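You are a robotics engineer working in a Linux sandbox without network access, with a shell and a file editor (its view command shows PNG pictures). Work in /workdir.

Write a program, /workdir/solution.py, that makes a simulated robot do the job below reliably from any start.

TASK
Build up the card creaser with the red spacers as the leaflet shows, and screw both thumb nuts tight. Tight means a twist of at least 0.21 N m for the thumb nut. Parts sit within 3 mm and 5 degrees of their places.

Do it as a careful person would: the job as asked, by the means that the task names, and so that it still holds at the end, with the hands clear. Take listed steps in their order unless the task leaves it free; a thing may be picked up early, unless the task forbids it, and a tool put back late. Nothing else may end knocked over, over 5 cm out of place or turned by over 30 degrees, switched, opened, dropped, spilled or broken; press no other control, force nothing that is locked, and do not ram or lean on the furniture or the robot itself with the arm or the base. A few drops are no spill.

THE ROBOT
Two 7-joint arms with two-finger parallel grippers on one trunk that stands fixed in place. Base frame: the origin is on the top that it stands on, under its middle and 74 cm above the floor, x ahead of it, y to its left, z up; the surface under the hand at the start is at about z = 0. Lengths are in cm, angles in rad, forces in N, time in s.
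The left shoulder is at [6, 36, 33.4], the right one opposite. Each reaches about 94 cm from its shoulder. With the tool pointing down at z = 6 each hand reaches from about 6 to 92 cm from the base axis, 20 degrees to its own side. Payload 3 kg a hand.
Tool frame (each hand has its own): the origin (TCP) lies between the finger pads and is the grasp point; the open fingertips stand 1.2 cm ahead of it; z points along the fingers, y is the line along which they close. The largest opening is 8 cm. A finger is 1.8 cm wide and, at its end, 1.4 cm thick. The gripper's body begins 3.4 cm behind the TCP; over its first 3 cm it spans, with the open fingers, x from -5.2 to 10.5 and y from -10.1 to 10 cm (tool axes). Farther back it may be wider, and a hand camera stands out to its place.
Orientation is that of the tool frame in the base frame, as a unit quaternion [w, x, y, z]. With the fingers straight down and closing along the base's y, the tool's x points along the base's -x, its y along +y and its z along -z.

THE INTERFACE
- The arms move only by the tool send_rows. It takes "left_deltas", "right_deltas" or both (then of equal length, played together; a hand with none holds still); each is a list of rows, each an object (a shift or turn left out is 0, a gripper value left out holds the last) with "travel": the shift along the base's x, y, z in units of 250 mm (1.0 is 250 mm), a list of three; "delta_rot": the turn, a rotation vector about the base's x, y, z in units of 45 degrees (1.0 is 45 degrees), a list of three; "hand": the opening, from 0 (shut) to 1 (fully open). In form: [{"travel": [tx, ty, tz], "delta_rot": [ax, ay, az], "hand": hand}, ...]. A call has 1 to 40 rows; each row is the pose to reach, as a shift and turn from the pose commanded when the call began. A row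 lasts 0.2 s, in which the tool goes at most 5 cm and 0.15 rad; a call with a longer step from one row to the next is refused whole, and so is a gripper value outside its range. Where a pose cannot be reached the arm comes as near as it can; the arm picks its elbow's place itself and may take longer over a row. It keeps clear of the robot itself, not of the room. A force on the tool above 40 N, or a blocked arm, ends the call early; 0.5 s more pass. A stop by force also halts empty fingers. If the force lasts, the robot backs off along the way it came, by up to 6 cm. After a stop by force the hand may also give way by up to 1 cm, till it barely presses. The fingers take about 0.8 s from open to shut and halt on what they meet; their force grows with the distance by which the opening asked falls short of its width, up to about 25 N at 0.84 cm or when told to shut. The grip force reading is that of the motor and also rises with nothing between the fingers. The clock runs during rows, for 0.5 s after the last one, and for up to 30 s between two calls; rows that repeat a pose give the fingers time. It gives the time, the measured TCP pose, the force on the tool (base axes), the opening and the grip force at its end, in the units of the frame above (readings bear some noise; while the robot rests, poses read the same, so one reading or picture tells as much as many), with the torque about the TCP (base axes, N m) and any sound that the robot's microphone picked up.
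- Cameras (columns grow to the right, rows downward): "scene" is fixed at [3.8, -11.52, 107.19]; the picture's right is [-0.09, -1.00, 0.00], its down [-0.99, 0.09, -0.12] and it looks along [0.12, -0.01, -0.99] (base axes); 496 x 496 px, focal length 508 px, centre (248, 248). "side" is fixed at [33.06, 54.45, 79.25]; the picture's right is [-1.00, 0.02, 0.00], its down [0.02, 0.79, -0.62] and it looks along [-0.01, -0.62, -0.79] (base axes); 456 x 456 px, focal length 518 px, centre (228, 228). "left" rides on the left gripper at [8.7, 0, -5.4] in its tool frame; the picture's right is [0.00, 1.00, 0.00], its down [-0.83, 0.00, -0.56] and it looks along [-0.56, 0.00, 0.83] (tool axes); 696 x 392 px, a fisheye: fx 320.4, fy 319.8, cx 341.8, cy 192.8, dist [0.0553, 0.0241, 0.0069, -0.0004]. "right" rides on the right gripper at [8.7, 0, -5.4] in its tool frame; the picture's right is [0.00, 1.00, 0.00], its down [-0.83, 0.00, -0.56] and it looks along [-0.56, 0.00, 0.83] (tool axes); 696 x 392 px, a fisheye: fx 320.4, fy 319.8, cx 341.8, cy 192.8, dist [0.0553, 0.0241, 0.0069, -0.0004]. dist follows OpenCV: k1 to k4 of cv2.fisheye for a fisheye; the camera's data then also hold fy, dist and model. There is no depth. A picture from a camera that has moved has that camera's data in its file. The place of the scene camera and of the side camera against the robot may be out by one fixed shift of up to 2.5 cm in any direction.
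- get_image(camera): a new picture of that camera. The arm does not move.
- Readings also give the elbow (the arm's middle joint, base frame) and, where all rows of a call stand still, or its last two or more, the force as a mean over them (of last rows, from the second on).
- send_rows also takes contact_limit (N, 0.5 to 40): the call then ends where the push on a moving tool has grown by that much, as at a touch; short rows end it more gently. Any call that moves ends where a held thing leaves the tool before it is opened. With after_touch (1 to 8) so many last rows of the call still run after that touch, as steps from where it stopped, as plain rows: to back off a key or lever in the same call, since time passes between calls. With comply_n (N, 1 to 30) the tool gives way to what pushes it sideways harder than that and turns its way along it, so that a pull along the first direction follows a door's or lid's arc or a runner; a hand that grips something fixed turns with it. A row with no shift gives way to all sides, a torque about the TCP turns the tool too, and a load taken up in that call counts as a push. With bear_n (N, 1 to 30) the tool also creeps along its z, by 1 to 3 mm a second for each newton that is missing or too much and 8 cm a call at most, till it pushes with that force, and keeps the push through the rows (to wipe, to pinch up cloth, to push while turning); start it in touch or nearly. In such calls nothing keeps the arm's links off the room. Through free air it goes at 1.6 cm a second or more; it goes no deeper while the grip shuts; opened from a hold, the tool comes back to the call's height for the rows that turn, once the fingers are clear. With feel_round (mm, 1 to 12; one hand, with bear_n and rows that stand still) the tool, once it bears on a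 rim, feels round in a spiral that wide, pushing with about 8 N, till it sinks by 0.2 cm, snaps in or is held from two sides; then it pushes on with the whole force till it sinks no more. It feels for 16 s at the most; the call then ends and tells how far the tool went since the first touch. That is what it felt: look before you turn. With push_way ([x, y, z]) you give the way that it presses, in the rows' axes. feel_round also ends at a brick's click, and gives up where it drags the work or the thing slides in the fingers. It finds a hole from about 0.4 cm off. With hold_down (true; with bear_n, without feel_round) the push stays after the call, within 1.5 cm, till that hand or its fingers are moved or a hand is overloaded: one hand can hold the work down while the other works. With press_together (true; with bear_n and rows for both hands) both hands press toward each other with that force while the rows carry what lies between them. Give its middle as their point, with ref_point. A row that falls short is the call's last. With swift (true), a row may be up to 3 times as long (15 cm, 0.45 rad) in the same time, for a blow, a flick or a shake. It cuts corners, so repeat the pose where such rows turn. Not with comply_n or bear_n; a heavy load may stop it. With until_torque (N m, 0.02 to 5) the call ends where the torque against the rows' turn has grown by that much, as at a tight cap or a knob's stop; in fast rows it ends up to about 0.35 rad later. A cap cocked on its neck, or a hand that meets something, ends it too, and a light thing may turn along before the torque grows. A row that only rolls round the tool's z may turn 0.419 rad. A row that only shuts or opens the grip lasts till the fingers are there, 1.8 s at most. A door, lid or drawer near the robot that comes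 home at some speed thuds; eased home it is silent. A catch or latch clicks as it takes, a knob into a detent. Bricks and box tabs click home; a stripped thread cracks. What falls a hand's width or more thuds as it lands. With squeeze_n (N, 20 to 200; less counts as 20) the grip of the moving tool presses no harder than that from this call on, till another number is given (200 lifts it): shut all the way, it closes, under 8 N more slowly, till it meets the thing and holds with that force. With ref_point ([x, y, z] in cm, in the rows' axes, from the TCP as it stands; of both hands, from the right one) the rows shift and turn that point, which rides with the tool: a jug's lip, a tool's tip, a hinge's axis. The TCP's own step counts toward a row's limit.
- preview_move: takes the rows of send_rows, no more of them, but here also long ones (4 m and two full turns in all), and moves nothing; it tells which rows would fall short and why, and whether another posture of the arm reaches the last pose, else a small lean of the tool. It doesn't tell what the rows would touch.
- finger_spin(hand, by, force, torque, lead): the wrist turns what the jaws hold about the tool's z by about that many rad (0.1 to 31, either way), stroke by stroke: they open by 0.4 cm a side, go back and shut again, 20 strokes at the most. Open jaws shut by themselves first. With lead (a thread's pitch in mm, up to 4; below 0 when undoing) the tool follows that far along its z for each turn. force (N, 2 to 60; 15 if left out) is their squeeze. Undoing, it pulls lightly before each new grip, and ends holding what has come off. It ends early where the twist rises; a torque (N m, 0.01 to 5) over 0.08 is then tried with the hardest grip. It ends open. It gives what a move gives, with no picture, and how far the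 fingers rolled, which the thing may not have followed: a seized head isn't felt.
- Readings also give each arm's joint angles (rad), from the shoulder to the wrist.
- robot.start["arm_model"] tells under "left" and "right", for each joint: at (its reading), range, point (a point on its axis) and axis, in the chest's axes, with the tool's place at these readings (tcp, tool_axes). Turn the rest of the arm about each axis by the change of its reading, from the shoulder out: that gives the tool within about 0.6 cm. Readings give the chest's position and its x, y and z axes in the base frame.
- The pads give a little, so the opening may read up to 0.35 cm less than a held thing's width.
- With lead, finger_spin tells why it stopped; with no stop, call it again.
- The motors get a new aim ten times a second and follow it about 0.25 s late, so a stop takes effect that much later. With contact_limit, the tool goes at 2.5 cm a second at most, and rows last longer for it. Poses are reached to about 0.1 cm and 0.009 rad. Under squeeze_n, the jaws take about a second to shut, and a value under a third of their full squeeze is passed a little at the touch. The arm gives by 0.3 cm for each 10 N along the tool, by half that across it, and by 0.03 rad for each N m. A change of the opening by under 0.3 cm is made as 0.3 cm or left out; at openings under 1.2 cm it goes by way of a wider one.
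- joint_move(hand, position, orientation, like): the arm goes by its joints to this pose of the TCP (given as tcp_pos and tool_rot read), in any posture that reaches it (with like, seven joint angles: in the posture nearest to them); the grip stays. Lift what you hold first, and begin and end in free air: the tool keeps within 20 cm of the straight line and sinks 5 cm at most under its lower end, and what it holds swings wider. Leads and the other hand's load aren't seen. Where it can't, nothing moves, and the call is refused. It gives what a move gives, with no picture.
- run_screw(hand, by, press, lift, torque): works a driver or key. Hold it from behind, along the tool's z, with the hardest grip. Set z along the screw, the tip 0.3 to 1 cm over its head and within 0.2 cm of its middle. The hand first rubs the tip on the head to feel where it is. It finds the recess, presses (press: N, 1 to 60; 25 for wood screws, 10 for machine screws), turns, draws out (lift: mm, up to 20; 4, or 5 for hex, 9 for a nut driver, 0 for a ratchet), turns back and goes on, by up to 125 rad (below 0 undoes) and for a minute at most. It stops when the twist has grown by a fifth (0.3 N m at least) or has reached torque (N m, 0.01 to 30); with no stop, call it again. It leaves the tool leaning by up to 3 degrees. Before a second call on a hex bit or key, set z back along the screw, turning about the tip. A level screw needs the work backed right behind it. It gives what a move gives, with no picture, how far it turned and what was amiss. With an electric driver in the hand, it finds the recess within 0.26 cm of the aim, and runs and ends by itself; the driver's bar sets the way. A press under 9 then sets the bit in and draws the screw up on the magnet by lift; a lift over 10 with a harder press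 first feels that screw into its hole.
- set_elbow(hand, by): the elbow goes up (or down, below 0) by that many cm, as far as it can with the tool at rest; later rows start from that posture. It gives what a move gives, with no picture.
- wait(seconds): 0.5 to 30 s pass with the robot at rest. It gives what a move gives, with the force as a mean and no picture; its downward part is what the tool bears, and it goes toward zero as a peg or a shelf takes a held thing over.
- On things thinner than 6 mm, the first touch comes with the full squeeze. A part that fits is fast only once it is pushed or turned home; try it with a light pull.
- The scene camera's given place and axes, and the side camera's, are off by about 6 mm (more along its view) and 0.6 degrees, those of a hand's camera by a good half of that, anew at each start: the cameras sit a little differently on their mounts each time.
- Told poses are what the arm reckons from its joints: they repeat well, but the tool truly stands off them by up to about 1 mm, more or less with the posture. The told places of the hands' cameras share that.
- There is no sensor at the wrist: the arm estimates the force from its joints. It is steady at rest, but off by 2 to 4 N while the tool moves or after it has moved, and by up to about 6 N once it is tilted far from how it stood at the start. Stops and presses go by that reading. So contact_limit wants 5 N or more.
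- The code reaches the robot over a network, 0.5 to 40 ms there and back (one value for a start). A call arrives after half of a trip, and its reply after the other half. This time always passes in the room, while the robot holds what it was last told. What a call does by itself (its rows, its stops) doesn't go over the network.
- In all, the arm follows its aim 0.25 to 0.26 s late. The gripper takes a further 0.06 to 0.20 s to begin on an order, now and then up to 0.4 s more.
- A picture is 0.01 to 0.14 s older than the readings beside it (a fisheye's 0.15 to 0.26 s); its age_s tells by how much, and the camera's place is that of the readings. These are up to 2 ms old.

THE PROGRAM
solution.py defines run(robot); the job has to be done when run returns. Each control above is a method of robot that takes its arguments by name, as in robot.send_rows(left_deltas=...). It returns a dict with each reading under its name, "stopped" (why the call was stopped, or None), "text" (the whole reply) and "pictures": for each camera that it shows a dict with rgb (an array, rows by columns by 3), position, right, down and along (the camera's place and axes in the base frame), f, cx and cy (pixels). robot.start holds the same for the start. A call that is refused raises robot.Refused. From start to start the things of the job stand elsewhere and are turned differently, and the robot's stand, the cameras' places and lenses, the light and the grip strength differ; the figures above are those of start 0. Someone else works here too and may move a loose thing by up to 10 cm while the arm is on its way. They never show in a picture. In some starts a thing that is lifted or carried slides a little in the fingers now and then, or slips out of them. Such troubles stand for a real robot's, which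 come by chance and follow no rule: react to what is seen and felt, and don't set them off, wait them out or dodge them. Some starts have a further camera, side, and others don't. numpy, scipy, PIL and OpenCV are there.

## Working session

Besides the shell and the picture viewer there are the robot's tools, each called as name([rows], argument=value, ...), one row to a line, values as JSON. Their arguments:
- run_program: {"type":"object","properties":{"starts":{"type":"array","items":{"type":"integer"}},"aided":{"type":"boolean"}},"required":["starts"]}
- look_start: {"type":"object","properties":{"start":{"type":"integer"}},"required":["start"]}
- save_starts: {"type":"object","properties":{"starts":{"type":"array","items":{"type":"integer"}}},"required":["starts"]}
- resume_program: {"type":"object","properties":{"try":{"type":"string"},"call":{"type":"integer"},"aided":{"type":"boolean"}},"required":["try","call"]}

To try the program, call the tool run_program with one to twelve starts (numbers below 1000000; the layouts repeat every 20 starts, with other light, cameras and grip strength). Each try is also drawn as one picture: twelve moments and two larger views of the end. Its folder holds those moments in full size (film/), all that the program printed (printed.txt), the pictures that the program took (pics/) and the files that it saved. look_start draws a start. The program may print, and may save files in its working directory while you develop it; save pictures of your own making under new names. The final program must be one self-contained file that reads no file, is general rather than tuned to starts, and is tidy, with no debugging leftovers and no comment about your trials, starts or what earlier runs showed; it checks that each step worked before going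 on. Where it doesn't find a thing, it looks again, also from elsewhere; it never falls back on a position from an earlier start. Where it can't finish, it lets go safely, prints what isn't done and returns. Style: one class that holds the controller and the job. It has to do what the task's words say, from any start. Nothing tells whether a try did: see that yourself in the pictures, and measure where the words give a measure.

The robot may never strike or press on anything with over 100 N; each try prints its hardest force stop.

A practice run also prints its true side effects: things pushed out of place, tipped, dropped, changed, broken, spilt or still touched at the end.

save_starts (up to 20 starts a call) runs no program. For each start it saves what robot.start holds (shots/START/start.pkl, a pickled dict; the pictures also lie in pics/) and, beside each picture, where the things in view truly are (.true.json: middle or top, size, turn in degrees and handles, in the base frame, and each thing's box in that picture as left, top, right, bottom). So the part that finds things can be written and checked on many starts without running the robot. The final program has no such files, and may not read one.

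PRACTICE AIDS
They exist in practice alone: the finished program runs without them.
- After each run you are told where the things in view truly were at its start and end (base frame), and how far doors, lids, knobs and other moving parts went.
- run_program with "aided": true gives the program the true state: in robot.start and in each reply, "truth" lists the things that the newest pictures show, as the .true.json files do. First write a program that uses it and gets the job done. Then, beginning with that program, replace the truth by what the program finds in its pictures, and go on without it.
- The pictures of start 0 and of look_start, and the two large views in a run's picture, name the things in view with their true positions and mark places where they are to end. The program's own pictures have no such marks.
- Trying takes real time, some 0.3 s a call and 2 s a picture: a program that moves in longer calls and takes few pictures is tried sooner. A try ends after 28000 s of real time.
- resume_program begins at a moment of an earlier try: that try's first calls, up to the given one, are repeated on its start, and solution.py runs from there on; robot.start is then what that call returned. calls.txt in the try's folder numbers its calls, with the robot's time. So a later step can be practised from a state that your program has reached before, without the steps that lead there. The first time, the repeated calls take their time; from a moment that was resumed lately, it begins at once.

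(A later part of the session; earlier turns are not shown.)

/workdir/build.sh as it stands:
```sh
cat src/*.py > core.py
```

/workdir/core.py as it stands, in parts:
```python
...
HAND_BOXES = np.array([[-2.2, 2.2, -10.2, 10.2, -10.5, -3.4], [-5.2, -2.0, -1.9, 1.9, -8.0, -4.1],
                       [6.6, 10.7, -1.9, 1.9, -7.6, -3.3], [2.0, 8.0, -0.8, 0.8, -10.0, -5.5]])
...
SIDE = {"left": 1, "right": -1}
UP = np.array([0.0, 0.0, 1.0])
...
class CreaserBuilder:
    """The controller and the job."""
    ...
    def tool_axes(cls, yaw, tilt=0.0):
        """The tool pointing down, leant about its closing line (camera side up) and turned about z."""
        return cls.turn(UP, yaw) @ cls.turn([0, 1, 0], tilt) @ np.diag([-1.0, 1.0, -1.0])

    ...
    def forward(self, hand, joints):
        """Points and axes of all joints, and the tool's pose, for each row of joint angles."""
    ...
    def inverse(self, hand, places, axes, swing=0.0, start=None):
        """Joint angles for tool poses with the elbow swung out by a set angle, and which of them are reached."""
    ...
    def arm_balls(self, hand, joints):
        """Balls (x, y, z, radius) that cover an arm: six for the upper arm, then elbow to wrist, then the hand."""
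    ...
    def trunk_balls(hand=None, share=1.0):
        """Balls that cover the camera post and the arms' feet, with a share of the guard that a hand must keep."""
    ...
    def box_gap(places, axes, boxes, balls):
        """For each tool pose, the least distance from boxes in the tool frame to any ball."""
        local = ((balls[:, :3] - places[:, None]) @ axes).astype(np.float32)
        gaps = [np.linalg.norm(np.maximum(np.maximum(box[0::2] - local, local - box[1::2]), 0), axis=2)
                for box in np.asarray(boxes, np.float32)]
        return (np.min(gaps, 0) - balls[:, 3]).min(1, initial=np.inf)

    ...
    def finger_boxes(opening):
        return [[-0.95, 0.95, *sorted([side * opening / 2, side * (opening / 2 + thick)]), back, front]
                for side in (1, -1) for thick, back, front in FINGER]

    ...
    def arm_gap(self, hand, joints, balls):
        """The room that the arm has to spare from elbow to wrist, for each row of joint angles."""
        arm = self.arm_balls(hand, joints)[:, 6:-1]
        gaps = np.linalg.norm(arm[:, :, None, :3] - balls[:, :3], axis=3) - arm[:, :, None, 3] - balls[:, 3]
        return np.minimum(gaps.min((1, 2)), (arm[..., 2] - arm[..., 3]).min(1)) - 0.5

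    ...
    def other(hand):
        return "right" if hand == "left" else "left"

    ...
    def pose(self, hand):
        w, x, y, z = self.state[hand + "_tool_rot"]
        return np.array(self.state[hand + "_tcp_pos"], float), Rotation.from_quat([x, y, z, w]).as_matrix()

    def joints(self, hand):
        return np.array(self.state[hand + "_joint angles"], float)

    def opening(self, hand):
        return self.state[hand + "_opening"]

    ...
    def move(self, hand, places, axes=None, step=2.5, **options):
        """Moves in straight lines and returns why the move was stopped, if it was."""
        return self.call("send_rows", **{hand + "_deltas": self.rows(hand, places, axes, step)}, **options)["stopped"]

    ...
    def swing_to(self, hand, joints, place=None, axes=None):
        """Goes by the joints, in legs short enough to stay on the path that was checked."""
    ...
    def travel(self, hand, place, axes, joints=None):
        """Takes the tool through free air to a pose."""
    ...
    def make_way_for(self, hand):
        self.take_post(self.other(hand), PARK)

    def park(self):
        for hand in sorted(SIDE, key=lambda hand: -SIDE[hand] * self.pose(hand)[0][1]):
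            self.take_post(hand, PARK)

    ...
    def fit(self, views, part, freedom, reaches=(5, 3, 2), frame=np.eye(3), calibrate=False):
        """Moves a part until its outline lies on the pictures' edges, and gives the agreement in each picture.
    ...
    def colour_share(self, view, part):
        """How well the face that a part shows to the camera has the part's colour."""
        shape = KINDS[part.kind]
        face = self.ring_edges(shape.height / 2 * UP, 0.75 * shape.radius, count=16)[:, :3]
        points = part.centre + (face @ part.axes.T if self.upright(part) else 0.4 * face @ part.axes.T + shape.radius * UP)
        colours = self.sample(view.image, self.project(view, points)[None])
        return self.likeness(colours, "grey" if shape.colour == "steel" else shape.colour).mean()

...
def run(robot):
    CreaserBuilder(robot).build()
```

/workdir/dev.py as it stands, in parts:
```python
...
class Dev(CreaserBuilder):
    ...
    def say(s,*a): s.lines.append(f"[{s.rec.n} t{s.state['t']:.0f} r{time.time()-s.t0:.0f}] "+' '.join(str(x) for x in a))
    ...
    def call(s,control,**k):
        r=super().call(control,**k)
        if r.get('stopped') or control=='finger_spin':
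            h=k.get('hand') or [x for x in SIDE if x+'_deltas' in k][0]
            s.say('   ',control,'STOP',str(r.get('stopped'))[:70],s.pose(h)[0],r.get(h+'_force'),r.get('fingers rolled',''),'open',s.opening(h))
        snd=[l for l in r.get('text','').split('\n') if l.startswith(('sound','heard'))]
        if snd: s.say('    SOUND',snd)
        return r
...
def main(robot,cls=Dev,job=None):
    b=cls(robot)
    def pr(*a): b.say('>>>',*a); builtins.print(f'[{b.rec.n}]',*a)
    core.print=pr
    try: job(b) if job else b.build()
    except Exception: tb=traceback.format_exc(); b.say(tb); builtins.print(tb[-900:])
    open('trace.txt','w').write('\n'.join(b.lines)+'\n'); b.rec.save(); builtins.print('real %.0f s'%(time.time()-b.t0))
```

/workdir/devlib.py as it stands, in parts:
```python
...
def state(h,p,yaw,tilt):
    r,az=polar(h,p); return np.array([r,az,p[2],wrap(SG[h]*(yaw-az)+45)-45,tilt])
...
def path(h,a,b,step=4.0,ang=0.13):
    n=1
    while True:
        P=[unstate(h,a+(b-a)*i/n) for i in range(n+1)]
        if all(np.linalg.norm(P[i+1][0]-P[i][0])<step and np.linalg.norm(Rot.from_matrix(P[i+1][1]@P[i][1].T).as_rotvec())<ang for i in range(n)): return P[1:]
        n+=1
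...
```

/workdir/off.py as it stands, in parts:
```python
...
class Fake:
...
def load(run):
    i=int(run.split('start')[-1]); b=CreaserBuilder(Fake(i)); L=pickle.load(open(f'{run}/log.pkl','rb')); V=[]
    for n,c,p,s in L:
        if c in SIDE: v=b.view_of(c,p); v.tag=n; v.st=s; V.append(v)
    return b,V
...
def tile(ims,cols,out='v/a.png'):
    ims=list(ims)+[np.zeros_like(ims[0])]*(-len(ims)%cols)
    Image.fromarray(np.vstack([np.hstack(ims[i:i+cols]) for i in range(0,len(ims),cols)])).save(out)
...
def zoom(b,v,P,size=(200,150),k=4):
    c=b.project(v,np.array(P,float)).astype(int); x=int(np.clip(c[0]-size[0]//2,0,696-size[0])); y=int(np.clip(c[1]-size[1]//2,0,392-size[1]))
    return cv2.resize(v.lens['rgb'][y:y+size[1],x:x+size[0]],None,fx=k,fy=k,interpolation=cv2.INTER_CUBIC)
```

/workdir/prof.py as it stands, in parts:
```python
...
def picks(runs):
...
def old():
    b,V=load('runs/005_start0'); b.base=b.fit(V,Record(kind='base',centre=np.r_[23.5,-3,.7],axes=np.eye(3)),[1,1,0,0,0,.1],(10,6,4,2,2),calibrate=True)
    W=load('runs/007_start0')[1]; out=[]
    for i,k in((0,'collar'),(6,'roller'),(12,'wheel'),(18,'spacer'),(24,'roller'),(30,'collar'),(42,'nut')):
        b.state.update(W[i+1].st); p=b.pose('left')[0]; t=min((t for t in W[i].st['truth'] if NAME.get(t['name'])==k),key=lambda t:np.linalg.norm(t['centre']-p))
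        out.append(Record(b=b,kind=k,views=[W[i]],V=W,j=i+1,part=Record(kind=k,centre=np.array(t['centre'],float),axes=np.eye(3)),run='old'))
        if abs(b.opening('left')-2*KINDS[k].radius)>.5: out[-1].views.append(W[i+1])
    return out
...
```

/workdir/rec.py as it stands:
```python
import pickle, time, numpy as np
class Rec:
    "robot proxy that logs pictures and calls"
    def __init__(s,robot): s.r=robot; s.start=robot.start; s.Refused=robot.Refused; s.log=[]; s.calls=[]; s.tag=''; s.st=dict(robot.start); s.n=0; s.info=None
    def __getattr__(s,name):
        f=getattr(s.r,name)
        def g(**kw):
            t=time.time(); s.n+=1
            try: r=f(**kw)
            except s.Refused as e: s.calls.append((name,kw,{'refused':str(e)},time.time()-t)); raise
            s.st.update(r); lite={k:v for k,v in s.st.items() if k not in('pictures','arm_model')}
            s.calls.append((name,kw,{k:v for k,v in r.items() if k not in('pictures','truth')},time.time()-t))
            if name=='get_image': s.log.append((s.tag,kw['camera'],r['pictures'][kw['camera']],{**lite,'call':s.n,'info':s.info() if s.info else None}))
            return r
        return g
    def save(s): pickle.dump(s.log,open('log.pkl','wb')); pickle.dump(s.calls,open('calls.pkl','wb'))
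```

```bash
cd /workdir; export OMP_NUM_THREADS=1; sh build.sh; time python t2.py 2>&1 | cut -c1-330; cat runs/018_start9/trace.txt | cut -c1-200 | head -90
```

```text
start13 [47.8 17.2  0. ] 4.0 0.147 [([57.0, 17.5, 13.3], 3.0, [42.0, 19.3, 26.5])] 0.8 4.3
_start4 [ 48.2 -11.    0. ] 1.0 0.146 [([57.4, -10.8, 13.3], 1.0, [42.0, 19.3, 26.5])] 0.6 3.9
start21 [49.2 -3.8  0. ] 3.0 0.15 [([58.4, -3.3, 13.3], 3.0, [42.0, 19.3, 26.5])] 0.6 3.8
start22 [47.2 -8.   0. ] -11.0 0.148 [([56.2, -9.7, 13.3], -12.0, [42.0, 19.3, 26.5])] 0.6 3.9
start25 [47.8  0.8  0. ] 3.0 0.15 [([57.2, 1.2, 13.3], 3.0, [42.0, 19.3, 26.5])] 0.7 3.9
start26 [49.2  8.2  0. ] 2.0 0.148 [([58.6, 8.4, 13.3], 2.0, [42.0, 19.3, 26.5])] 0.7 4.0
start27 [47.8 -7.6  0. ] 1.0 0.149 [([57.0, -7.3, 13.3], 1.0, [42.0, 19.3, 26.5])] 0.7 3.9
start28 [ 48.4 -14.6   0. ] -1.0 0.143 [([57.6, -14.5, 13.3], -1.0, [42.0, 19.3, 26.5])] 0.7 4.1
start29 [47.8 -5.2  0. ] -2.0 0.15 [([57.0, -5.6, 13.3], -2.0, [42.0, 19.3, 26.5])] 0.7 4.0
start30 [49.4 13.   0. ] 3.0 0.147 [([58.5, 13.0, 13.3], 3.0, [42.0, 19.3, 26.5])] 0.8 4.2
start31 [46.4 -2.8  0. ] 1.0 0.15 [([55.9, -2.7, 13.3], 1.0, [42.0, 19.3, 26.5])] 0.7 4.0
collar 44 merit [0.72 0.74 0.77 0.79 0.79] err [0.13 0.14 0.14 0.15] 
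   false [(0.53, '22', [6.0, -28.0], ''), (0.51, '27', [6.0, 28.0], ''), (0.41, '27', [57.0, -31.0], ''), (0.4, '28', [68.0, 6.0], ''), (0.37, '30', [64.0, 41.0], '')]
wheel 22 merit [0.68 0.76 0.78 0.8  0.82] err [0.12 0.13 0.14 0.22] 
   false [(0.4, '21', [45.0, 42.0], ' wheel')]
roller 22 merit [0.8  0.9  0.9  0.91 0.91] err [0.12 0.13 0.13 0.13] 
   false [(0.15, '28', [-6.0, 1.0], ''), (0.14, 't4', [-6.0, 1.0], ''), (0.14, '22', [-6.0, 1.0], '')]
spacer 22 merit [0.84 0.9  0.9  0.9  0.9 ] err [0.12 0.13 0.13 0.15] 
   false [(0.15, '25', [38.0, 25.0], ''), (0.13, 't4', [33.0, -39.0], '')]
short spacer 22 merit [0.85 0.87 0.89 0.89 0.9 ] err [0.08 0.1  0.11 0.13] 
   false [(0.33, '29', [25.0, -33.0], 'spacer'), (0.32, '22', [26.0, -33.0], 'spacer'), (0.29, '31', [25.0, -33.0], 'spacer'), (0.28, '27', [26.0, -33.0], 'spacer'), (0.28, '26', [26.0, -33.0], 'spacer')]
bridge 11 merit [0.85 0.94 0.94 0.95 0.95] err [0.09 0.1  0.1  0.11] 
   false []
nut 22 merit [0.95 0.95 0.95 0.96 0.97] err [0.12 0.12 0.13 0.13] 
   false [(0.43, '31', [36.0, 33.0], 'mb nut'), (0.43, '26', [36.0, -42.0], 'mb nut')]
[61 t79 r104] SURVEY [23.52 -2.95  0.7 ] {'l0': [0.2, 0.3, 0.6], 'l1': [0.3, 0.2, 0.1], 'r0': [0.1, -0.0, -0.5], 'r1': [-0.1, -0.1, -0.2]} missing [] nut21.6,-28.3/1.00 nut40.9,-18.1/1.00 spa21.0,9.7/
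[61 t79 r107] PICK collar [14.36  2.63  0.6 ] left [195.   0.] gap 1.4
[70 t99 r124]     seek pick 18 [14.41  2.62  0.6 ] d [ 0.5  -0.07  0.  ] rot [0. 0. 0.] [0.79] 0.79
[74 t104 r131]     fit pick [18, 19] [14.44  2.64  0.69] d [0.3  0.16 0.86] rot [0. 0. 0.] [0.75 0.55]
[77 t106 r134]     fit pick [20] [14.41  2.6   0.69] d [-0.28 -0.6   0.  ] rot [0. 0. 0.] [0.57]
[78 t108 r136]   held [-0.03  0.05  0.67] open 2.7
[80 t109 r139]     fit inspect_hold [21] [14.43  2.61  7.61] d [-0.   -0.43  0.38] rot [0.  1.7 0. ] [0.55]
[87 t120 r153]   SETDOWN [35.52  3.05  0.6 ]
[87 t120 r154] PICK collar [35.52  3.05  0.6 ] right [75.  0.] gap 2.4
[94 t131 r165]     seek pick 22 [35.52  3.01  0.6 ] d [-0.06 -0.42  0.  ] rot [0. 0. 0.] [0.83] 0.83
[98 t136 r172]     fit pick [22, 23] [35.52  3.07  0.51] d [-0.04  0.56 -0.88] rot [0. 0. 0.] [0.8  0.58]
[101 t138 r176]     fit pick [24] [35.46  3.13  0.51] d [-0.58  0.68  0.  ] rot [0. 0. 0.] [0.57]
[102 t140 r178]   held [-0.13  0.07  0.83] open 2.67
[106 t143 r184]     fit inspect_hold [25] [23.56 -0.11 16.15] d [-0.   -0.53  0.18] rot [ 0.   0.3 -0. ] [0.63]
[107 t144 r185]     settle 1 [-0.2  -0.04 -0.36]
[108 t149 r190]     send_rows STOP stopped in row 21 (right hand): the force on the tool changed by as mu [23.6  -0.16 13.06] [-1.4, 0.1, 0.2]  open 2.67
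[111 t152 r195]     fit inspect_hold [26] [23.58 -0.19 15.08] d [-0.   -0.38  0.56] rot [0.  0.1 0. ] [0.63]
[115 t155 r198]     settle 4 [ 0.4  -0.04  0.54]
[116 t160 r203]     send_rows STOP stopped in row 22 (right hand): the force on the tool changed by as mu [23.54 -0.23 13.07] [-1.3, 1.1, -0.9]  open 2.67
[119 t162 r208]     fit inspect_hold [27] [23.66 -0.19 15.06] d [-0.   -0.63  0.44] rot [-0.   0.3 -0. ] [0.63]
[123 t165 r211]     settle 4 [ 0.1   0.66 -0.16]
[124 t170 r215]     send_rows STOP stopped in row 18 (right hand): the force on the tool changed by as mu [23.62 -0.4  13.25] [-0.5, -1.3, -0.1]  open 2.67
[127 t172 r220]     fit inspect_hold [28] [23.55 -0.24 15.08] d [ 0.   -0.49  0.27] rot [-0.  -0.3 -0. ] [0.66]
[131 t175 r223]     settle 4 [ 0.7   0.26 -0.05]
[132 t183 r230]   ON collar (0,) [23.53 -0.12 10.74] err [-0.8   1.06 79.64]
[139 t190 r237]     fit height_on_shaft [29, 30] [23.54 -0.1   1.89] d [ 0.06 -0.   -0.61] rot [0. 0. 0.] [0.58 0.7 ]
[139 t190 r238] PICK collar [34.97 -9.07  0.6 ] left [285.   0.] gap 2.7
[146 t202 r251]     seek pick 31 [34.99 -9.04  0.6 ] d [0.23 0.3  0.  ] rot [0. 0. 0.] [0.78] 0.78
[150 t208 r257]     fit pick [31, 32] [35.   -9.07  0.55] d [ 0.11 -0.31 -0.48] rot [0. 0. 0.] [0.76 0.39]
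[153 t210 r261]     fit pick [33] [35.02 -9.07  0.55] d [0.48 0.13 0.  ] rot [0. 0. 0.] [0.45]
[154 t211 r263]   held [-0.06  0.05  0.87] open 2.7
[158 t214 r268]     fit inspect_hold [34] [23.58 -5.71 16.27] d [ 0.    0.37 -0.88] rot [-0.   1.4  0. ] [0.53]
[158 t214 r269]     seek inspect_hold 34 [23.56 -6.04 15.91] d [-3.34  0.2   2.73] rot [-0.  4. -0.] [0.7] 0.7
[162 t218 r273]     settle 4 [ 0.31 -0.44  0.53]
[163 t223 r279]     send_rows STOP stopped in row 23 (left hand): the force on the tool changed by as muc [23.51 -5.4  13.21] [-0.1, 0.1, 3.2]  open 2.7
[166 t226 r283]     fit inspect_hold [35] [23.49 -5.69 15.15] d [-0.    0.1   0.46] rot [ 0.  -0.1  0. ] [0.64]
[170 t229 r287]     settle 4 [0.41 0.06 0.13]
[171 t234 r292]     send_rows STOP stopped in row 23 (left hand): the force on the tool changed by as muc [23.53 -5.39 13.22] [0.2, 0.0, 2.0]  open 2.7
[174 t237 r297]     fit inspect_hold [36] [23.56 -5.78 15.07] d [0.   0.18 0.3 ] rot [0. 0. 0.] [0.66]
[178 t240 r301]     settle 4 [-0.19 -0.54 -0.66]
[179 t243 r304]     send_rows STOP stopped in row 13 (left hand): the force on the tool changed by as muc [23.48 -5.3  14.35] [1.0, -3.7, 1.2]  open 2.7
[182 t246 r308]     fit inspect_hold [37] [23.59 -5.49 15.2 ] d [0.   0.12 0.44] rot [ 0.  -0.2  0. ] [0.71]
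[186 t249 r313]     settle 4 [-0.19 -0.15  0.33]
[187 t254 r320]     send_rows STOP stopped in row 26 (left hand): the force on the tool changed by as muc [23.48 -5.61 12.7 ] [0.8, -4.2, 1.7]  open 2.7
[187 t254 r320]   ON collar (1,) [23.48 -5.61 12.7 ] err [ 0.01 -3.04 95.83]
[194 t262 r331]     fit height_on_shaft [38, 39] [23.53 -5.8   1.91] d [-0.15 -0.21 -0.97] rot [0. 0. 0.] [0.49 0.72]
[194 t262 r331] PICK wheel [19.96 17.51  0.8 ] right [135.   0.] gap 1.1
[202 t274 r340]     seek pick 40 [19.98 17.55  0.8 ] d [0.23 0.39 0.  ] rot [0. 0. 0.] [0.49] 0.49
[202 t274 r340] >>> Setback: the wheel is no longer where it was.
[225 t309 r379] SURVEY [23.52 -2.95  0.7 ] {'l0': [0.2, 0.3, 0.6], 'l1': [0.3, 0.2, 0.1], 'r0': [0.1, -0.0, -0.5], 'r1': [-0.1, -0.1, -0.2]} missing [] spa21.0,9.7/1.00 nut21.5,-28.3/1.00 nut40.9,-18.
[225 t309 r380] PICK wheel [19.95 17.5   0.8 ] right [60.  0.] gap 1.2
[233 t324 r395]     seek pick 47 [19.82 17.36  0.8 ] d [-1.26 -1.45  0.  ] rot [0. 0. 0.] [0.59] 0.59
[237 t330 r400]     fit pick [47, 48] [19.97 17.65  0.64] d [ 1.42  2.94 -1.59] rot [0. 0. 0.] [0.4  0.52]
[240 t332 r405]     fit pick [49] [20.   17.65  0.64] d [-0.29  0.31  0.  ] rot [0. 0. 0.] [0.56]
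[241 t334 r406]   held [-0.3   0.04  0.74] open 5.52
[245 t337 r413]     fit inspect_hold [50] [23.57 -0.07 16.34] d [ 0.    0.23 -0.12] rot [-0.   0.6 -0. ] [0.51]
[246 t338 r414]     settle 1 [-0.22 -0.11  0.23]
[247 t344 r419]     send_rows STOP stopped in row 27 (right hand): the force on the tool changed by as mu [23.52 -0.28 12.33] [-1.8, 3.9, -2.0]  open 5.52
[247 t344 r419]   ON wheel (0,) [23.52 -0.28 12.33] err [-0.52  1.19 82.43]
[254 t352 r428]     fit height_on_shaft [51, 52] [23.48 -0.08  3.08] d [-0.51  0.23 -2.67] rot [0. 0. 0.] [0.45 0.49]
[254 t352 r428] PICK roller [ 13.26 -16.29   0.8 ] left [240.   0.] gap 1.5
[263 t364 r440]     seek pick 53 [ 13.34 -16.3    0.8 ] d [ 0.8  -0.13  0.  ] rot [0. 0. 0.] [0.64] 0.64
[267 t370 r447]     fit pick [53, 54] [ 13.24 -16.45   0.69] d [-0.95 -1.42 -1.06] rot [0. 0. 0.] [0.51 0.51]
[270 t372 r452]     fit pick [55] [ 13.28 -16.47   0.69] d [ 0.41 -0.27  0.  ] rot [0. 0. 0.] [0.46]
[271 t374 r454]   held [-0.19  0.05  0.69] open 5.51
[275 t377 r461]     fit inspect_hold [56] [23.63 -5.8  16.4 ] d [ 0.    0.32 -0.01] rot [-0.  -0.1 -0. ] [0.42]
[279 t380 r465]     settle 4 [ 0.61  0.3  -0.92]
[280 t388 r473]   ON roller (1,) [23.47 -5.68 10.79] err [-0.29 -0.9  66.98]
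[287 t396 r482]     fit height_on_shaft [57, 58] [23.58 -5.81  3.28] d [ 0.36 -0.32 -1.25] rot [0. 0. 0.] [0.47 0.49]
[287 t396 r482] PICK spacer [20.98  9.71  2.4 ] right [135.   0.] gap 2.0
[294 t407 r492]     seek pick 59 [21.03  9.62  2.4 ] d [ 0.52 -0.87  0.  ] rot [0. 0. 0.] [0.64] 0.64
[298 t412 r497]     fit pick [59, 60] [20.95  9.69  2.28] d [-0.82  0.64 -1.19] rot [0. 0. 0.] [0.73 0.57]
[299 t414 r499] >>> Setback: the spacer is not between the fingers.
[321 t446 r537] SURVEY [23.52 -2.95  0.7 ] {'l0': [0.2, 0.3, 0.6], 'l1': [0.3, 0.2, 0.1], 'r0': [0.1, -0.0, -0.5], 'r1': [-0.1, -0.1, -0.2]} missing [] nut21.6,-28.4/1.00 nut40.9,-18.1/1.00 spa21.0,9.
[321 t446 r538] PICK spacer [20.99  9.71  2.4 ] right [135.   0.] gap 2.0
[328 t460 r548]     seek pick 67 [21.    9.65  2.4 ] d [ 0.08 -0.66  0.  ] rot [0. 0. 0.] [0.69] 0.69
[332 t465 r553]     fit pick [67, 68] [20.93  9.71  2.28] d [-0.67  0.6  -1.2 ] rot [0. 0. 0.] [0.74 0.64]
[333 t467 r554] >>> Setback: the spacer is not between the fingers.
[355 t499 r588] SURVEY [23.52 -2.95  0.7 ] {'l0': [0.2, 0.3, 0.6], 'l1': [0.3, 0.2, 0.1], 'r0': [0.1, -0.0, -0.5], 'r1': [-0.1, -0.1, -0.2]} missing [] col32.6,10.5/1.00 nut21.6,-28.4/1.00 bri40.4,21.
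[355 t499 r589] PICK spacer [20.99  9.71  2.4 ] right [135.   0.] gap 2.0
[362 t512 r599]     seek pick 75 [21.04  9.63  2.4 ] d [ 0.5  -0.81  0.  ] rot [0. 0. 0.] [0.69] 0.69
[366 t517 r604]     fit pick [75, 76] [20.96  9.68  2.29] d [-0.75  0.5  -1.07] rot [0. 0. 0.] [0.77 0.56]
[367 t519 r605] >>> Setback: the spacer is not between the fingers.
[389 t553 r638] SURVEY [23.52 -2.95  0.7 ] {'l0': [0.2, 0.3, 0.6], 'l1': [0.3, 0.2, 0.1], 'r0': [0.1, -0.0, -0.5], 'r1': [-0.1, -0.1, -0.2]} missing [] nut21.6,-28.3/0.99 bri40.4,21.2/0.99 sho25.0,-34
[389 t553 r638] PICK spacer [20.99  9.71  2.4 ] right [135.   0.] gap 2.0
[396 t567 r651]     seek pick 83 [21.03  9.64  2.4 ] d [ 0.45 -0.72  0.  ] rot [0. 0. 0.] [0.72] 0.72
[400 t572 r656]     fit pick [83, 84] [20.95  9.71  2.26] d [-0.86  0.65 -1.4 ] rot [0. 0. 0.] [0.73 0.65]
[401 t574 r657] >>> Setback: the spacer is not between the fingers.
[423 t606 r689] SURVEY [23.52 -2.95  0.7 ] {'l0': [0.2, 0.3, 0.6], 'l1': [0.3, 0.2, 0.1], 'r0': [0.1, -0.0, -0.5], 'r1': [-0.1, -0.1, -0.2]} missing [] nut21.6,-28.3/1.00 spa21.0,9.7/0.99 nut40.9,-18.
[423 t606 r689] PICK spacer [20.99  9.7   2.4 ] right [135.   0.] gap 2.0
real	0m45.851s
user	0m45.439s
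sys	0m0.744s
```

```bash
cd /workdir; export OMP_NUM_THREADS=1; cat > t11.py <<'E'
from prof import *
P=picks(glob.glob('runs/018*'))+old()
ims=[];seen=set()
for p in P:
    b=p.b; f=b.fit(p.views,p.part,[.2,.2,.1,0,0,0],(6,3,2))
    key=(p.run,p.kind,round(f.centre[0]))
    if key in seen: continue
    seen.add(key)
    print(p.run[-7:],p.kind,f.agreement,[round(float(b.colour_share(v,f)),2) for v in p.views])
    if p.kind in('spacer','nut') and len(ims)<6: ims+=[zoom(b,v,f.centre,(240,200),2) for v in (p.views[0],p.V[p.j])]
tile(ims,2)
E
python t11.py
```

```text
start16 collar [0.84 0.89] [1.0, 1.0]
start16 collar [0.86 0.88] [1.0, 1.0]
_start9 collar [0.82 0.82] [1.0, 1.0]
_start9 collar [0.89 0.88] [1.0, 1.0]
_start9 wheel [0.82 0.88] [1.0, 1.0]
_start9 roller [0.81 0.81] [1.0, 1.0]
_start9 spacer [0.8  0.85] [0.98, 0.14]
_start8 collar [0.87 0.87] [1.0, 1.0]
_start8 collar [0.86 0.83] [1.0, 1.0]
_start8 wheel [0.85 0.9 ] [1.0, 1.0]
old collar [0.78 0.88] [1.0, 1.0]
old roller [0.81 0.78] [1.0, 1.0]
old wheel [0.81 0.87] [1.0, 1.0]
old spacer [0.86 0.83] [1.0, 0.53]
old roller [0.81 0.78] [1.0, 1.0]
old collar [0.92 0.86] [1.0, 0.99]
old nut [0.84 0.77] [1.0, 1.0]
```

View /workdir/v/a.png

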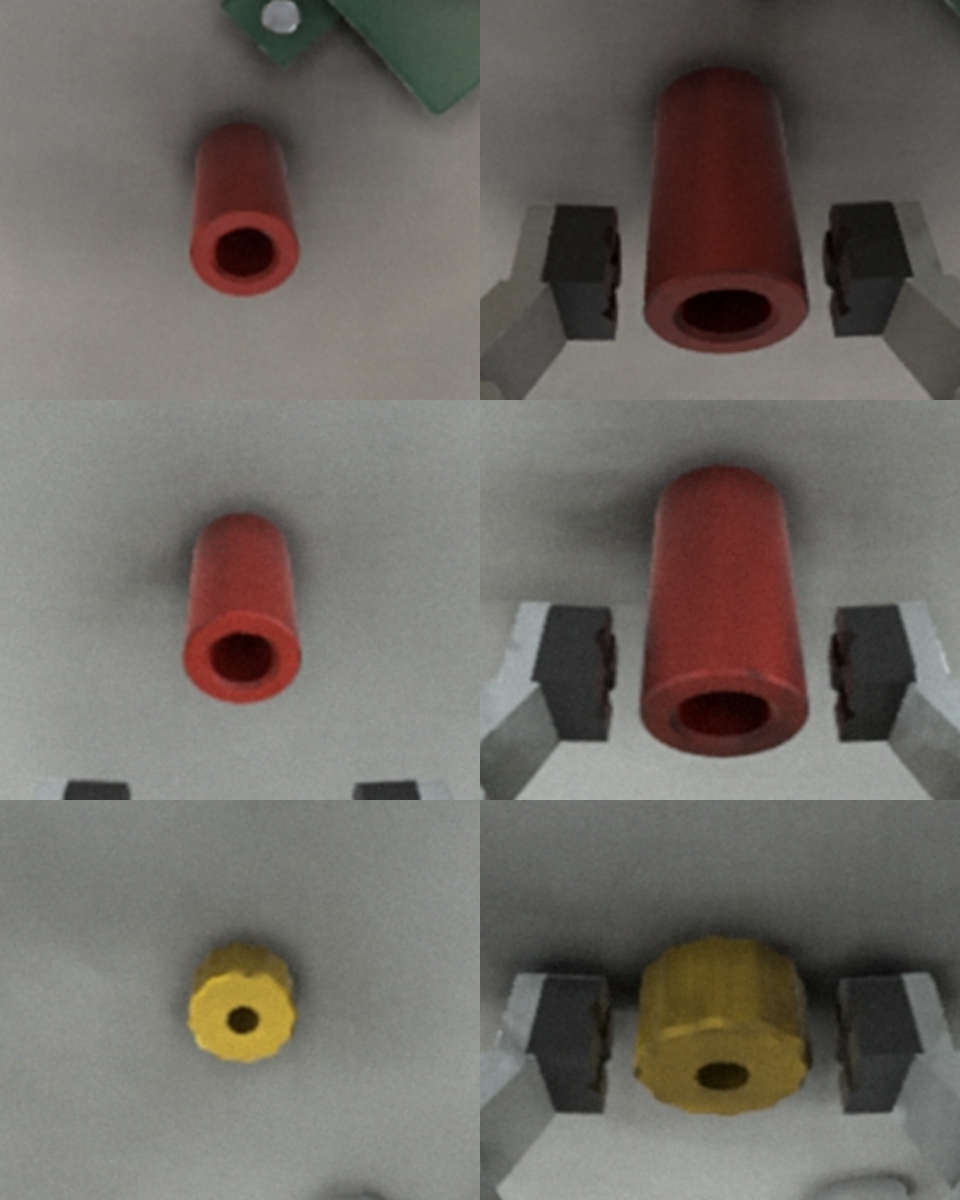

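```bash
cd /workdir; export OMP_NUM_THREADS=1; cat > t12.py <<'E'
from off import *
import sys
for run in sorted(glob.glob('runs/01[5-8]*')):
    try: C=pickle.load(open(run+'/calls.pkl','rb'))
    except Exception: continue
    i=int(run.split('start')[-1]); b=CreaserBuilder(Fake(i)); seen=set(); ok=[]
    for n,(name,kw,r,dt) in enumerate(C):
        if name=='joint_move':
            h=kw['hand']; o=b.other(h); path=np.linspace(b.joints(h),kw['like'],12); tcp,tools=b.forward(h,path)[2:]
            boxes=[*HAND_BOXES,*b.finger_boxes(b.opening(h))]
            ob=b.arm_balls(o,b.joints(o)[None])[0]
            g=[b.box_gap(tcp,tools,boxes,B) for B in (b.trunk_balls(h),ob)]+[b.arm_gap(h,path,B) for B in(b.trunk_balls(h,.5),ob)]
            key=(h,tuple(np.round(kw['position'])))
            if 'refused' in r:
                if key not in seen: print(run[-8:],n,h,'from',b.pose(h)[0],'to',np.array(kw['position']),[round(float(x.min()),1) for x in g],[round(float(x[-1]),1) for x in g],r['refused'][:200])
                seen.add(key)
            else: ok.append([x.min() for x in g])
        if 'refused' not in r: b.state.update(r)
    if ok: print(run[-8:],'ok mins',np.sort(np.array(ok),0)[:3].T.round(1).tolist())
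E
python t12.py
```

```text
_start16 ok mins [[8.5, 8.6, 8.6], [6.0, 6.0, 6.1], [7.9, 8.0, 8.1], [4.3, 4.4, 4.5]]
8_start8 108 left from [ 23.45 -15.9   22.04] to [ 11.23 -13.06  22.  ] [3.0, 0.4, 7.9, 4.0] [3.0, 0.4, 10.4, 5.6] it found no way there; nothing moved
8_start8 ok mins [[2.7, 3.0, 5.7], [4.1, 4.9, 6.2], [7.9, 8.4, 8.6], [4.1, 4.5, 4.8]]
8_start9 ok mins [[2.9, 2.9, 2.9], [5.0, 5.0, 8.3], [4.5, 4.6, 4.6], [2.4, 2.4, 2.4]]
```

```bash
cd /workdir; export OMP_NUM_THREADS=1; cat > t13.py <<'E'
from off import *
import sys
run=sys.argv[1]; a,z=int(sys.argv[2]),int(sys.argv[3])
C=pickle.load(open(run+'/calls.pkl','rb'))
i=int(run.split('start')[-1]); b=CreaserBuilder(Fake(i)); cmd={}
for n,(name,kw,r,dt) in enumerate(C):
    if 'refused' in r: continue
    h=kw.get('hand') or next((x for x in SIDE if x+'_deltas' in kw),None)
    if name=='joint_move': cmd[h]=np.array(kw['position']); sh=None
    elif name=='send_rows': sh=np.array(kw[h+'_deltas'][-1].get('travel',[0,0,0]))*25; cmd[h]=cmd.get(h,b.pose(h)[0])+sh
    else:
        if a<=n<=z and name=='wait': p0=[b.pose(h)[0] for h in SIDE]; b.state.update(r); print(n,'wait',[((b.pose(h)[0]-p)*10).round(1).tolist() for h,p in zip(SIDE,p0)])
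        b.state.update(r); continue
    p0=b.pose(h)[0]; j0=b.joints(h); b.state.update(r)
    if a<=n<=z: print(n,name[:4],h[0],'asked',None if sh is None else sh*10,'went',(b.pose(h)[0]-p0)*10,'meas-cmd',(b.pose(h)[0]-cmd[h])*10,'dj',((b.joints(h)-j0)*1000).round().astype(int),r.get(h+'_force'),'STOP' if r.get('stopped') else '')
    if r.get('stopped'): cmd[h]=b.pose(h)[0]
E
python t13.py runs/018_start9 102 132 | cut -c1-220;  python t13.py runs/018_start9 154 187 | cut -c1-220
```

```text
102 join r asked None went [-0.3  0.  56.3] meas-cmd [-0.3   0.02  0.  ] dj [ -14 -144   16    7   14  138  -10] [0.2, -1.0, -0.8] 
103 join r asked None went [-120.   -32.3   30.3] meas-cmd [-0.7  -0.14  0.54] dj [ 218 -304  -21  286   26   21  -86] [1.0, -0.5, 0.4] 
104 wait [[0.0, 0.1, 0.1], [0.4, 0.1, -0.3]]
106 send r asked [  0.3    0.04 -16.24] went [  0.1   0.  -16.6] meas-cmd [-0.5  -0.08 -0.11] dj [ -2  47   0  11   5 -65 -16] [-0.6, -1.1, -0.9] 
107 send r asked [  0.2    0.04 -46.26] went [  0.1   0.7 -22.8] meas-cmd [-0.6   0.58 23.35] dj [ -5  73   5   0  -1 -73   2] [-1.4, 0.1, 0.2] STOP
108 send r asked [ 0.1  -0.66 29.16] went [ 0.2 -1.6 29.1] meas-cmd [ 0.1  -0.94 -0.06] dj [ -3 -94   4   1   5  92  -5] [-0.5, 0.4, -1.0] 
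109 wait [[0.0, 0.0, 0.1], [0.0, 0.0, -0.1]]
111 send r asked [-0.1   0.94 -5.84] went [ 0.7  0.6 -6. ] meas-cmd [ 0.9  -1.28 -0.31] dj [ -2  21   0  -3  -2 -17   0] [-0.3, -0.1, 0.0] 
112 send r asked [-0.8   0.34  0.16] went [-1.5  0.2 -0.3] meas-cmd [ 0.2  -1.42 -0.77] dj [  0   1   5  -2 -10   9  22] [-0.4, 0.5, -0.2] 
113 send r asked [0.7  0.14 0.46] went [1.1 1.2 0.9] meas-cmd [ 0.6  -0.35 -0.33] dj [  2  -1  -3   0  10  -7 -20] [0.0, 0.1, -0.8] 
114 send r asked [-0.4  -1.06 -0.44] went [ 0.  -1.1  0.1] meas-cmd [ 1.   -0.39  0.22] dj [-2 -2  0  4  0 -2  0] [0.1, -0.3, -0.8] 
115 send r asked [ -0.4    0.04 -47.16] went [ -1.1   0.  -23.6] meas-cmd [ 0.3  -0.43 23.78] dj [ -4  72   5   5  -3 -79   5] [-1.3, 1.1, -0.9] STOP
116 send r asked [ 0.7   0.04 29.06] went [ 1.5 -0.9 28.8] meas-cmd [ 0.8  -0.94 -0.26] dj [ -5 -89   2  -5   7  96 -11] [0.8, 0.4, -1.8] 
117 wait [[0.0, 0.0, 0.1], [-0.1, 0.0, -0.2]]
119 send r asked [-0.7  -0.56 -5.54] went [-1.5  0.1 -5.9] meas-cmd [-0.1  -0.28 -0.82] dj [ -2  18   5  -2 -11  -8  21] [0.3, -0.4, 0.0] 
120 send r asked [ 0.8  -0.66  0.36] went [ 1.2 -0.9  0.9] meas-cmd [ 0.3  -0.52 -0.28] dj [  2  -7  -4   5   9  -9 -19] [-0.8, -0.8, -0.6] 
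121 send r asked [-0.4   0.24 -0.54] went [-0.1  0.  -0.3] meas-cmd [ 0.61 -0.75 -0.04] dj [-2  3  2 -5 -9 10  9] [-1.2, 0.0, -0.5] 
122 send r asked [-0.3   0.24 -0.24] went [-0.2  0.9 -0.4] meas-cmd [ 0.71 -0.09 -0.2 ] dj [  0   2   0   3   9 -12   2] [-1.7, -0.7, 0.1] 
123 send r asked [ -0.1   -0.66 -46.46] went [  0.   -0.9 -21.1] meas-cmd [ 0.81 -0.33 25.17] dj [ -3  63   4   7  -5 -68   1] [-0.5, -1.3, -0.1] STOP
124 send r asked [-0.1   0.24 27.26] went [-0.5  0.3 26.9] meas-cmd [-0.4   0.06 -0.36] dj [ -2 -82   3  -7   8  87  -3] [-1.7, 0.0, -1.8] 
125 wait [[0.0, 0.0, 0.0], [0.1, 0.0, -0.1]]
127 send r asked [ 0.3   2.94 -5.55] went [-0.1  3.2 -5.3] meas-cmd [-0.7   0.32 -0.21] dj [  0  24   4 -12 -10  -5   3] [-0.4, -2.0, -1.0] 
128 send r asked [ 0.4  -0.26 -0.25] went [ 1.  -0.2 -0.2] meas-cmd [-0.1   0.38 -0.17] dj [  0   0  -4   5   9 -10 -10] [-0.4, -1.8, -0.5] 
129 send r asked [-0.6  -0.06 -0.05] went [-1.1 -1.  -0.1] meas-cmd [-0.6  -0.55 -0.22] dj [-2 -3  2  4  0 -2 10] [0.1, -0.6, -0.2] 
130 send r asked [0.5  0.94 0.05] went [1.2 1.2 0. ] meas-cmd [ 0.1  -0.29 -0.27] dj [ 0  7  2 -9 -9 12 -1] [-0.7, -1.2, -0.6] 
131 send r asked [ -0.7   -0.26 -46.56] went [ -1.5  -0.7 -46.3] meas-cmd [-0.7  -0.73 -0.01] dj [  -8  143    5    5  -24 -148   20] [-1.3, 0.0, -0.8] 
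132 send r asked [0 0 0] went [ 0.1  0.  -0.1] meas-cmd [-0.6  -0.73 -0.11] dj [ 0  0  0  0  0 -2  0] [-0.7, 0.2, -0.1] 
154 join l asked None went [-0.2  0.6 55.5] meas-cmd [-0.19  0.59 -0.2 ] dj [  -7 -129    7    8   -5  121    3] [-0.8, 0.5, 2.7] 
155 join l asked None went [-115.    33.1   31. ] meas-cmd [-0.39  0.68  0.06] dj [  63 -267  112  274   -3   -2  -82] [-0.4, 1.0, 0.4] 
156 wait [[0.3, 0.0, -0.3], [0.0, -0.1, 0.0]]
158 send l asked [ -0.11   3.44 -13.33] went [ -0.1   3.  -13.3] meas-cmd [-0.08  0.24 -0.2 ] dj [  -6   10   -2   59   76 -134  -82] [-0.5, 0.7, 1.0] 
159 send l asked [-0.01  0.44 -0.03] went [-0.1  0.  -0.1] meas-cmd [-0.17 -0.2  -0.27] dj [  0   0   2   4 -19  -7  26] [-0.6, 0.8, 1.2] 
160 send l asked [0.09 0.44 0.07] went [ 0.2  1.  -0.3] meas-cmd [-0.06  0.36 -0.64] dj [  0  -4  -2   1   4   0 -12] [-0.3, 0.8, 1.1] 
161 send l asked [-0.11 -0.56  0.37] went [ 0.2 -1.   0.9] meas-cmd [ 0.25 -0.08 -0.1 ] dj [ 0  2  2 -5 15  9 -5] [0.4, 0.5, 1.3] 
162 send l asked [ -0.31   0.44 -45.81] went [  0.   -0.5 -25.6] meas-cmd [ 0.56 -1.02 20.11] dj [ -5  72   3   4  -7 -81   1] [-0.1, 0.1, 3.2] STOP
163 send l asked [-0.31  0.94 31.07] went [-1.   1.8 31.2] meas-cmd [-0.69  0.86  0.13] dj [ -3 -89   4  -2   2 101   4] [-0.3, 0.3, 0.9] 
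164 wait [[0.1, 0.0, -0.2], [0.0, 0.1, 0.0]]
166 send l asked [ 0.59 -0.86 -5.93] went [ 0.9 -0.7 -5.6] meas-cmd [-0.28  1.02  0.27] dj [  0  15   2   3  -5 -26  -4] [-1.0, 0.7, 1.6] 
167 send l asked [-0.31 -0.16 -0.33] went [ 0.   0.  -0.1] meas-cmd [0.03 1.18 0.5 ] dj [ 0  0  0  0  0 -2  0] [-0.7, 0.5, 1.8] 
168 send l asked [-0.31 -0.16 -0.23] went [-1.3 -0.2 -0.3] meas-cmd [-0.96  1.13  0.44] dj [  0   2   1  -5 -11  10  21] [-0.3, 0.9, 1.4] 
169 send l asked [0.99 0.04 0.07] went [1.4 0.1 0.2] meas-cmd [-0.56  1.19  0.57] dj [ -2   0  -1   4  11 -10 -21] [-0.2, 0.8, 1.6] 
170 send l asked [ -0.41  -0.06 -45.41] went [  0.1  -0.9 -25.1] meas-cmd [-0.05  0.35 20.88] dj [ -5  72   5   3  -7 -80   2] [0.2, 0.0, 2.0] STOP
171 send l asked [-0.51  0.84 30.97] went [-0.6  0.8 30.2] meas-cmd [-0.09 -0.04 -0.77] dj [ -4 -86   3  -5   5  97   0] [-0.6, 1.9, 3.0] 
172 wait [[0.0, 0.1, -0.3], [0.0, 0.0, 0.0]]
174 send l asked [ 0.09  1.44 -5.04] went [ 0.2  2.2 -4.4] meas-cmd [ 0.02  0.82 -0.43] dj [-2  7  0  5 16 -8 -8] [-0.4, 2.1, 2.3] 
175 send l asked [-0.11 -0.76 -0.64] went [-0.2 -1.1 -1.1] meas-cmd [-0.07  0.48 -0.89] dj [  2   5   2   0 -19  -6  10] [0.0, 2.2, 2.4] 
176 send l asked [0.09 0.34 0.46] went [-0.2  0.   1.1] meas-cmd [-0.37  0.15 -0.25] dj [-2 -3  0 -2 -2  2  9] [0.0, 2.1, 2.2] 
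177 send l asked [ 0.29  0.34 -0.64] went [ 0.1 -0.2 -1.3] meas-cmd [-0.56 -0.39 -0.91] dj [ 0  5  0  0  2 -2 -9] [0.5, 2.0, 2.1] 
178 send l asked [  0.19   0.54 -44.51] went [  0.2  -0.9 -12.9] meas-cmd [-0.55 -1.83 30.7 ] dj [ -1  37   2   0  -7 -40   3] [1.0, -3.7, 1.2] STOP
179 send l asked [-0.01  1.44 19.56] went [ 0.2  3.  20.1] meas-cmd [0.21 1.56 0.54] dj [ -4 -61   2   4  10  59  -8] [0.0, -0.5, 1.7] 
180 wait [[0.1, -0.1, -0.1], [0.0, 0.0, 0.0]]
182 send l asked [-0.31 -4.45 -6.23] went [-0.7 -4.5 -6.6] meas-cmd [-0.08  1.42  0.07] dj [  0  28   3 -11  -9 -15  19] [-0.7, 1.4, 2.4] 
183 send l asked [0.39 0.05 0.37] went [1.1 0.1 0.8] meas-cmd [0.63 1.47 0.5 ] dj [ -2   0   0  -3  18   7 -18] [-0.3, 1.5, 2.1] 
184 send l asked [-0.71 -0.05 -0.43] went [-1.  -0.1  0. ] meas-cmd [0.34 1.43 0.93] dj [  2  -4   2   9  -9 -18   0] [-0.3, 0.7, 3.0] 
185 send l asked [ 0.29  0.05 -0.43] went [ 0.1 -0.1 -0.1] meas-cmd [0.15 1.28 1.26] dj [ 0  4  0 -6 -9 13 18] [-0.3, 0.6, 3.2] 
186 send l asked [  0.19   0.15 -45.71] went [  0.2  -1.4 -30.6] meas-cmd [ 0.16 -0.26 16.37] dj [ -3  89   0  -1 -21 -89  12] [0.8, -4.2, 1.7] STOP
187 send l asked [0 0 0] went [ 0.   0.  -0.5] meas-cmd [ 0.   0.  -0.5] dj [ 0  1  0 -2 -2  1  2] [0.0, 0.3, 2.7] 
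```

```bash
cd /workdir; cat > exp1.py <<'E'
from dev import *
def job(b):
    rng=np.random.default_rng(1); out={}
    b.park()
    for hand in SIDE:
        b.make_way_for(hand)
        axes=b.tool_axes(-SIDE[hand]*np.pi/2)
        b.travel(hand,[23.5,0,30],axes)
        def snd(shift,rot=None,n=None,**k):
            n=n or int(np.linalg.norm(shift)/0.3)+1
            rows=[{'travel':(np.array(shift)*(i+1)/n/25).tolist(),**({} if rot is None else {'delta_rot':(np.array(rot)/(np.pi/4)).tolist()})} for i in range(n)]
            b.call('send_rows',**{hand+'_deltas':rows},**k)
        for rep in range(7):
            for mode in('long','seg1','seg.5','open','hover'):
                T=np.array([23.5,-3+rng.uniform(-8,8),18.])
                (j,),_=b.inverse(hand,(T+4*UP)[None],axes[None]); b.swing_to(hand,j,T+4*UP,axes)
                e=lambda:(b.pose(hand)[0]-T)
                rec=[e()[:2]*10]
                if mode=='long': b.move(hand,[T+1*UP],axes,step=.3); rec.append(e()[:2]*10); snd([0,0,-1]); rec.append(e()[:2]*10)
                elif mode=='open': snd([0,0,-3]); rec.append(e()[:2]*10); snd([0,0,-1]); rec.append(e()[:2]*10)
                elif mode=='hover':
                    snd([0,0,-3])
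                    for k in range(3): rec.append(e()[:2]*10); snd([*(-.5*e()[:2]),0])
                    rec.append(e()[:2]*10); snd([0,0,-1]); rec.append(e()[:2]*10)
                else:
                    g=1 if mode=='seg1' else .5
                    snd([0,0,-1.5])
                    for k in range(3): rec.append(e()[:2]*10); snd([*(-g*e()[:2]),-.5])
                    rec.append(e()[:2]*10); snd([0,0,-1]); rec.append(e()[:2]*10)
                rec=np.array(rec); out.setdefault((hand,mode),[]).append(rec)
    for k,v in out.items(): v=np.array(v); b.say(k,'rms',np.sqrt((v**2).sum(2).mean(0)),'mean',v[:,-1].mean(0),'max',np.linalg.norm(v[:,-1],axis=1).max().round(2))
E
cat > solution.py <<'E'
import sys; sys.path.insert(0,'/workdir')
import dev, exp1
def run(robot): dev.main(robot,job=exp1.job)
E
```

```text
(no output)
```

run_program(starts=[0,3])

```text
start 0: the program ran to its end; ended at 452 s after 345 calls; force stops 0; side effects: none; picture: runs/019_start0/film.png
truly, at the start (base frame, cm): steel collar middle [15.7, 0.8, 0.6], turned 99.0 degrees; creasing wheel middle [17.5, 22.4, 0.8], turned 59.0 degrees; long spacer middle [38.2, 26.4, 2.4], turned -80.0 degrees; creasing wheel middle [32.6, 14.7, 0.8], turned -110.0 degrees; steel collar middle [33.4, -7.4, 0.6], turned 88.0 degrees; steel collar middle [25.2, 13.5, 0.6], turned 100.0 degrees; rubber roller middle [40.4, -9.9, 0.8], turned -103.0 degrees; long spacer middle [29.6, -45.7, 2.4], turned 34.0 degrees; rubber roller middle [30.6, -14.4, 0.8], turned 89.0 degrees; steel collar middle [9.5, -24.1, 0.6], turned -140.0 degrees; shaft bridge middle [35.4, -23.8, 0.5], turned 29.0 degrees; thumb nut middle [13.7, -14.2, 0.9], turned -8.0 degrees; thumb nut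 middle [33.0, -36.5, 0.9], turned -2.0 degrees; creaser leaflet middle [57.3, -10.5, 13.3], turned -90.0 degrees; short spacer middle [25.0, -35.0, 1.6], turned -90.0 degrees
truly, at the end (base frame, cm): steel collar middle [15.7, 0.8, 0.6], turned 99.0 degrees; creasing wheel middle [17.5, 22.4, 0.8], turned 59.0 degrees; long spacer middle [38.2, 26.4, 2.4], turned -80.0 degrees; creasing wheel middle [32.6, 14.7, 0.8], turned -110.0 degrees; steel collar middle [33.4, -7.4, 0.6], turned 88.0 degrees; steel collar middle [25.2, 13.5, 0.6], turned 100.0 degrees; rubber roller middle [40.4, -9.9, 0.8], turned -103.0 degrees; long spacer middle [29.6, -45.7, 2.4], turned 34.0 degrees; rubber roller middle [30.6, -14.4, 0.8], turned 89.0 degrees; steel collar middle [9.5, -24.1, 0.6], turned -140.0 degrees; shaft bridge middle [35.4, -23.8, 0.5], turned 29.0 degrees; thumb nut middle [13.7, -14.2, 0.9], turned -8.0 degrees; thumb nut middle [33.0, -36.5, 0.9], turned -2.0 degrees; short spacer middle [25.0, 29.0, 1.6], turned -90.0 degrees; creaser leaflet middle [57.3, -10.5, 13.3], turned -90.0 degrees; short spacer middle [25.0, -35.0, 1.6], turned -90.0 degrees
real 227 s

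start 3: the program ran to its end; ended at 448 s after 344 calls; force stops 0; side effects: none; picture: runs/019_start3/film.png
truly, at the start (base frame, cm): steel collar middle [41.3, 19.4, 0.6], turned -127.0 degrees; creasing wheel middle [27.6, 32.1, 0.8], turned 101.0 degrees; long spacer middle [36.1, 33.4, 2.4], turned -144.0 degrees; creasing wheel middle [7.7, 13.4, 0.8], turned 117.0 degrees; steel collar middle [30.7, 15.4, 0.6], turned 135.0 degrees; steel collar middle [12.9, 6.1, 0.6], turned -104.0 degrees; rubber roller middle [41.7, -9.9, 0.8], turned -161.0 degrees; long spacer middle [31.6, -24.6, 2.4], turned -59.0 degrees; rubber roller middle [42.8, -22.6, 0.8], turned -51.0 degrees; steel collar middle [32.1, -11.8, 0.6], turned 39.0 degrees; shaft bridge middle [42.1, 1.6, 0.5], turned -63.0 degrees; thumb nut middle [28.6, -1.9, 0.9], turned -93.0 degrees; thumb nut middle [31.5, 23.9, 0.9], turned 13.0 degrees; creaser leaflet middle [58.8, 12.8, 13.3], turned -92.0 degrees; short spacer middle [25.0, 39.0, 1.6], turned -90.0 degrees
truly, at the end (base frame, cm): steel collar middle [41.3, 19.4, 0.6], turned -127.0 degrees; creasing wheel middle [27.6, 32.1, 0.8], turned 101.0 degrees; long spacer middle [36.1, 33.4, 2.4], turned -144.0 degrees; creasing wheel middle [7.7, 13.4, 0.8], turned 117.0 degrees; steel collar middle [30.7, 15.4, 0.6], turned 135.0 degrees; steel collar middle [12.9, 6.1, 0.6], turned -104.0 degrees; rubber roller middle [41.7, -9.9, 0.8], turned -161.0 degrees; long spacer middle [31.6, -24.6, 2.4], turned -59.0 degrees; rubber roller middle [42.8, -22.6, 0.8], turned -51.0 degrees; steel collar middle [32.1, -11.8, 0.6], turned 39.0 degrees; shaft bridge middle [42.1, 1.6, 0.5], turned -63.0 degrees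; thumb nut middle [28.6, -1.9, 0.9], turned -93.0 degrees; thumb nut middle [31.5, 23.9, 0.9], turned 13.0 degrees; short spacer middle [25.0, -25.0, 1.6], turned -90.0 degrees; creaser leaflet middle [58.8, 12.8, 13.3], turned -92.0 degrees; short spacer middle [25.0, 39.0, 1.6], turned -90.0 degrees
real 224 s
```

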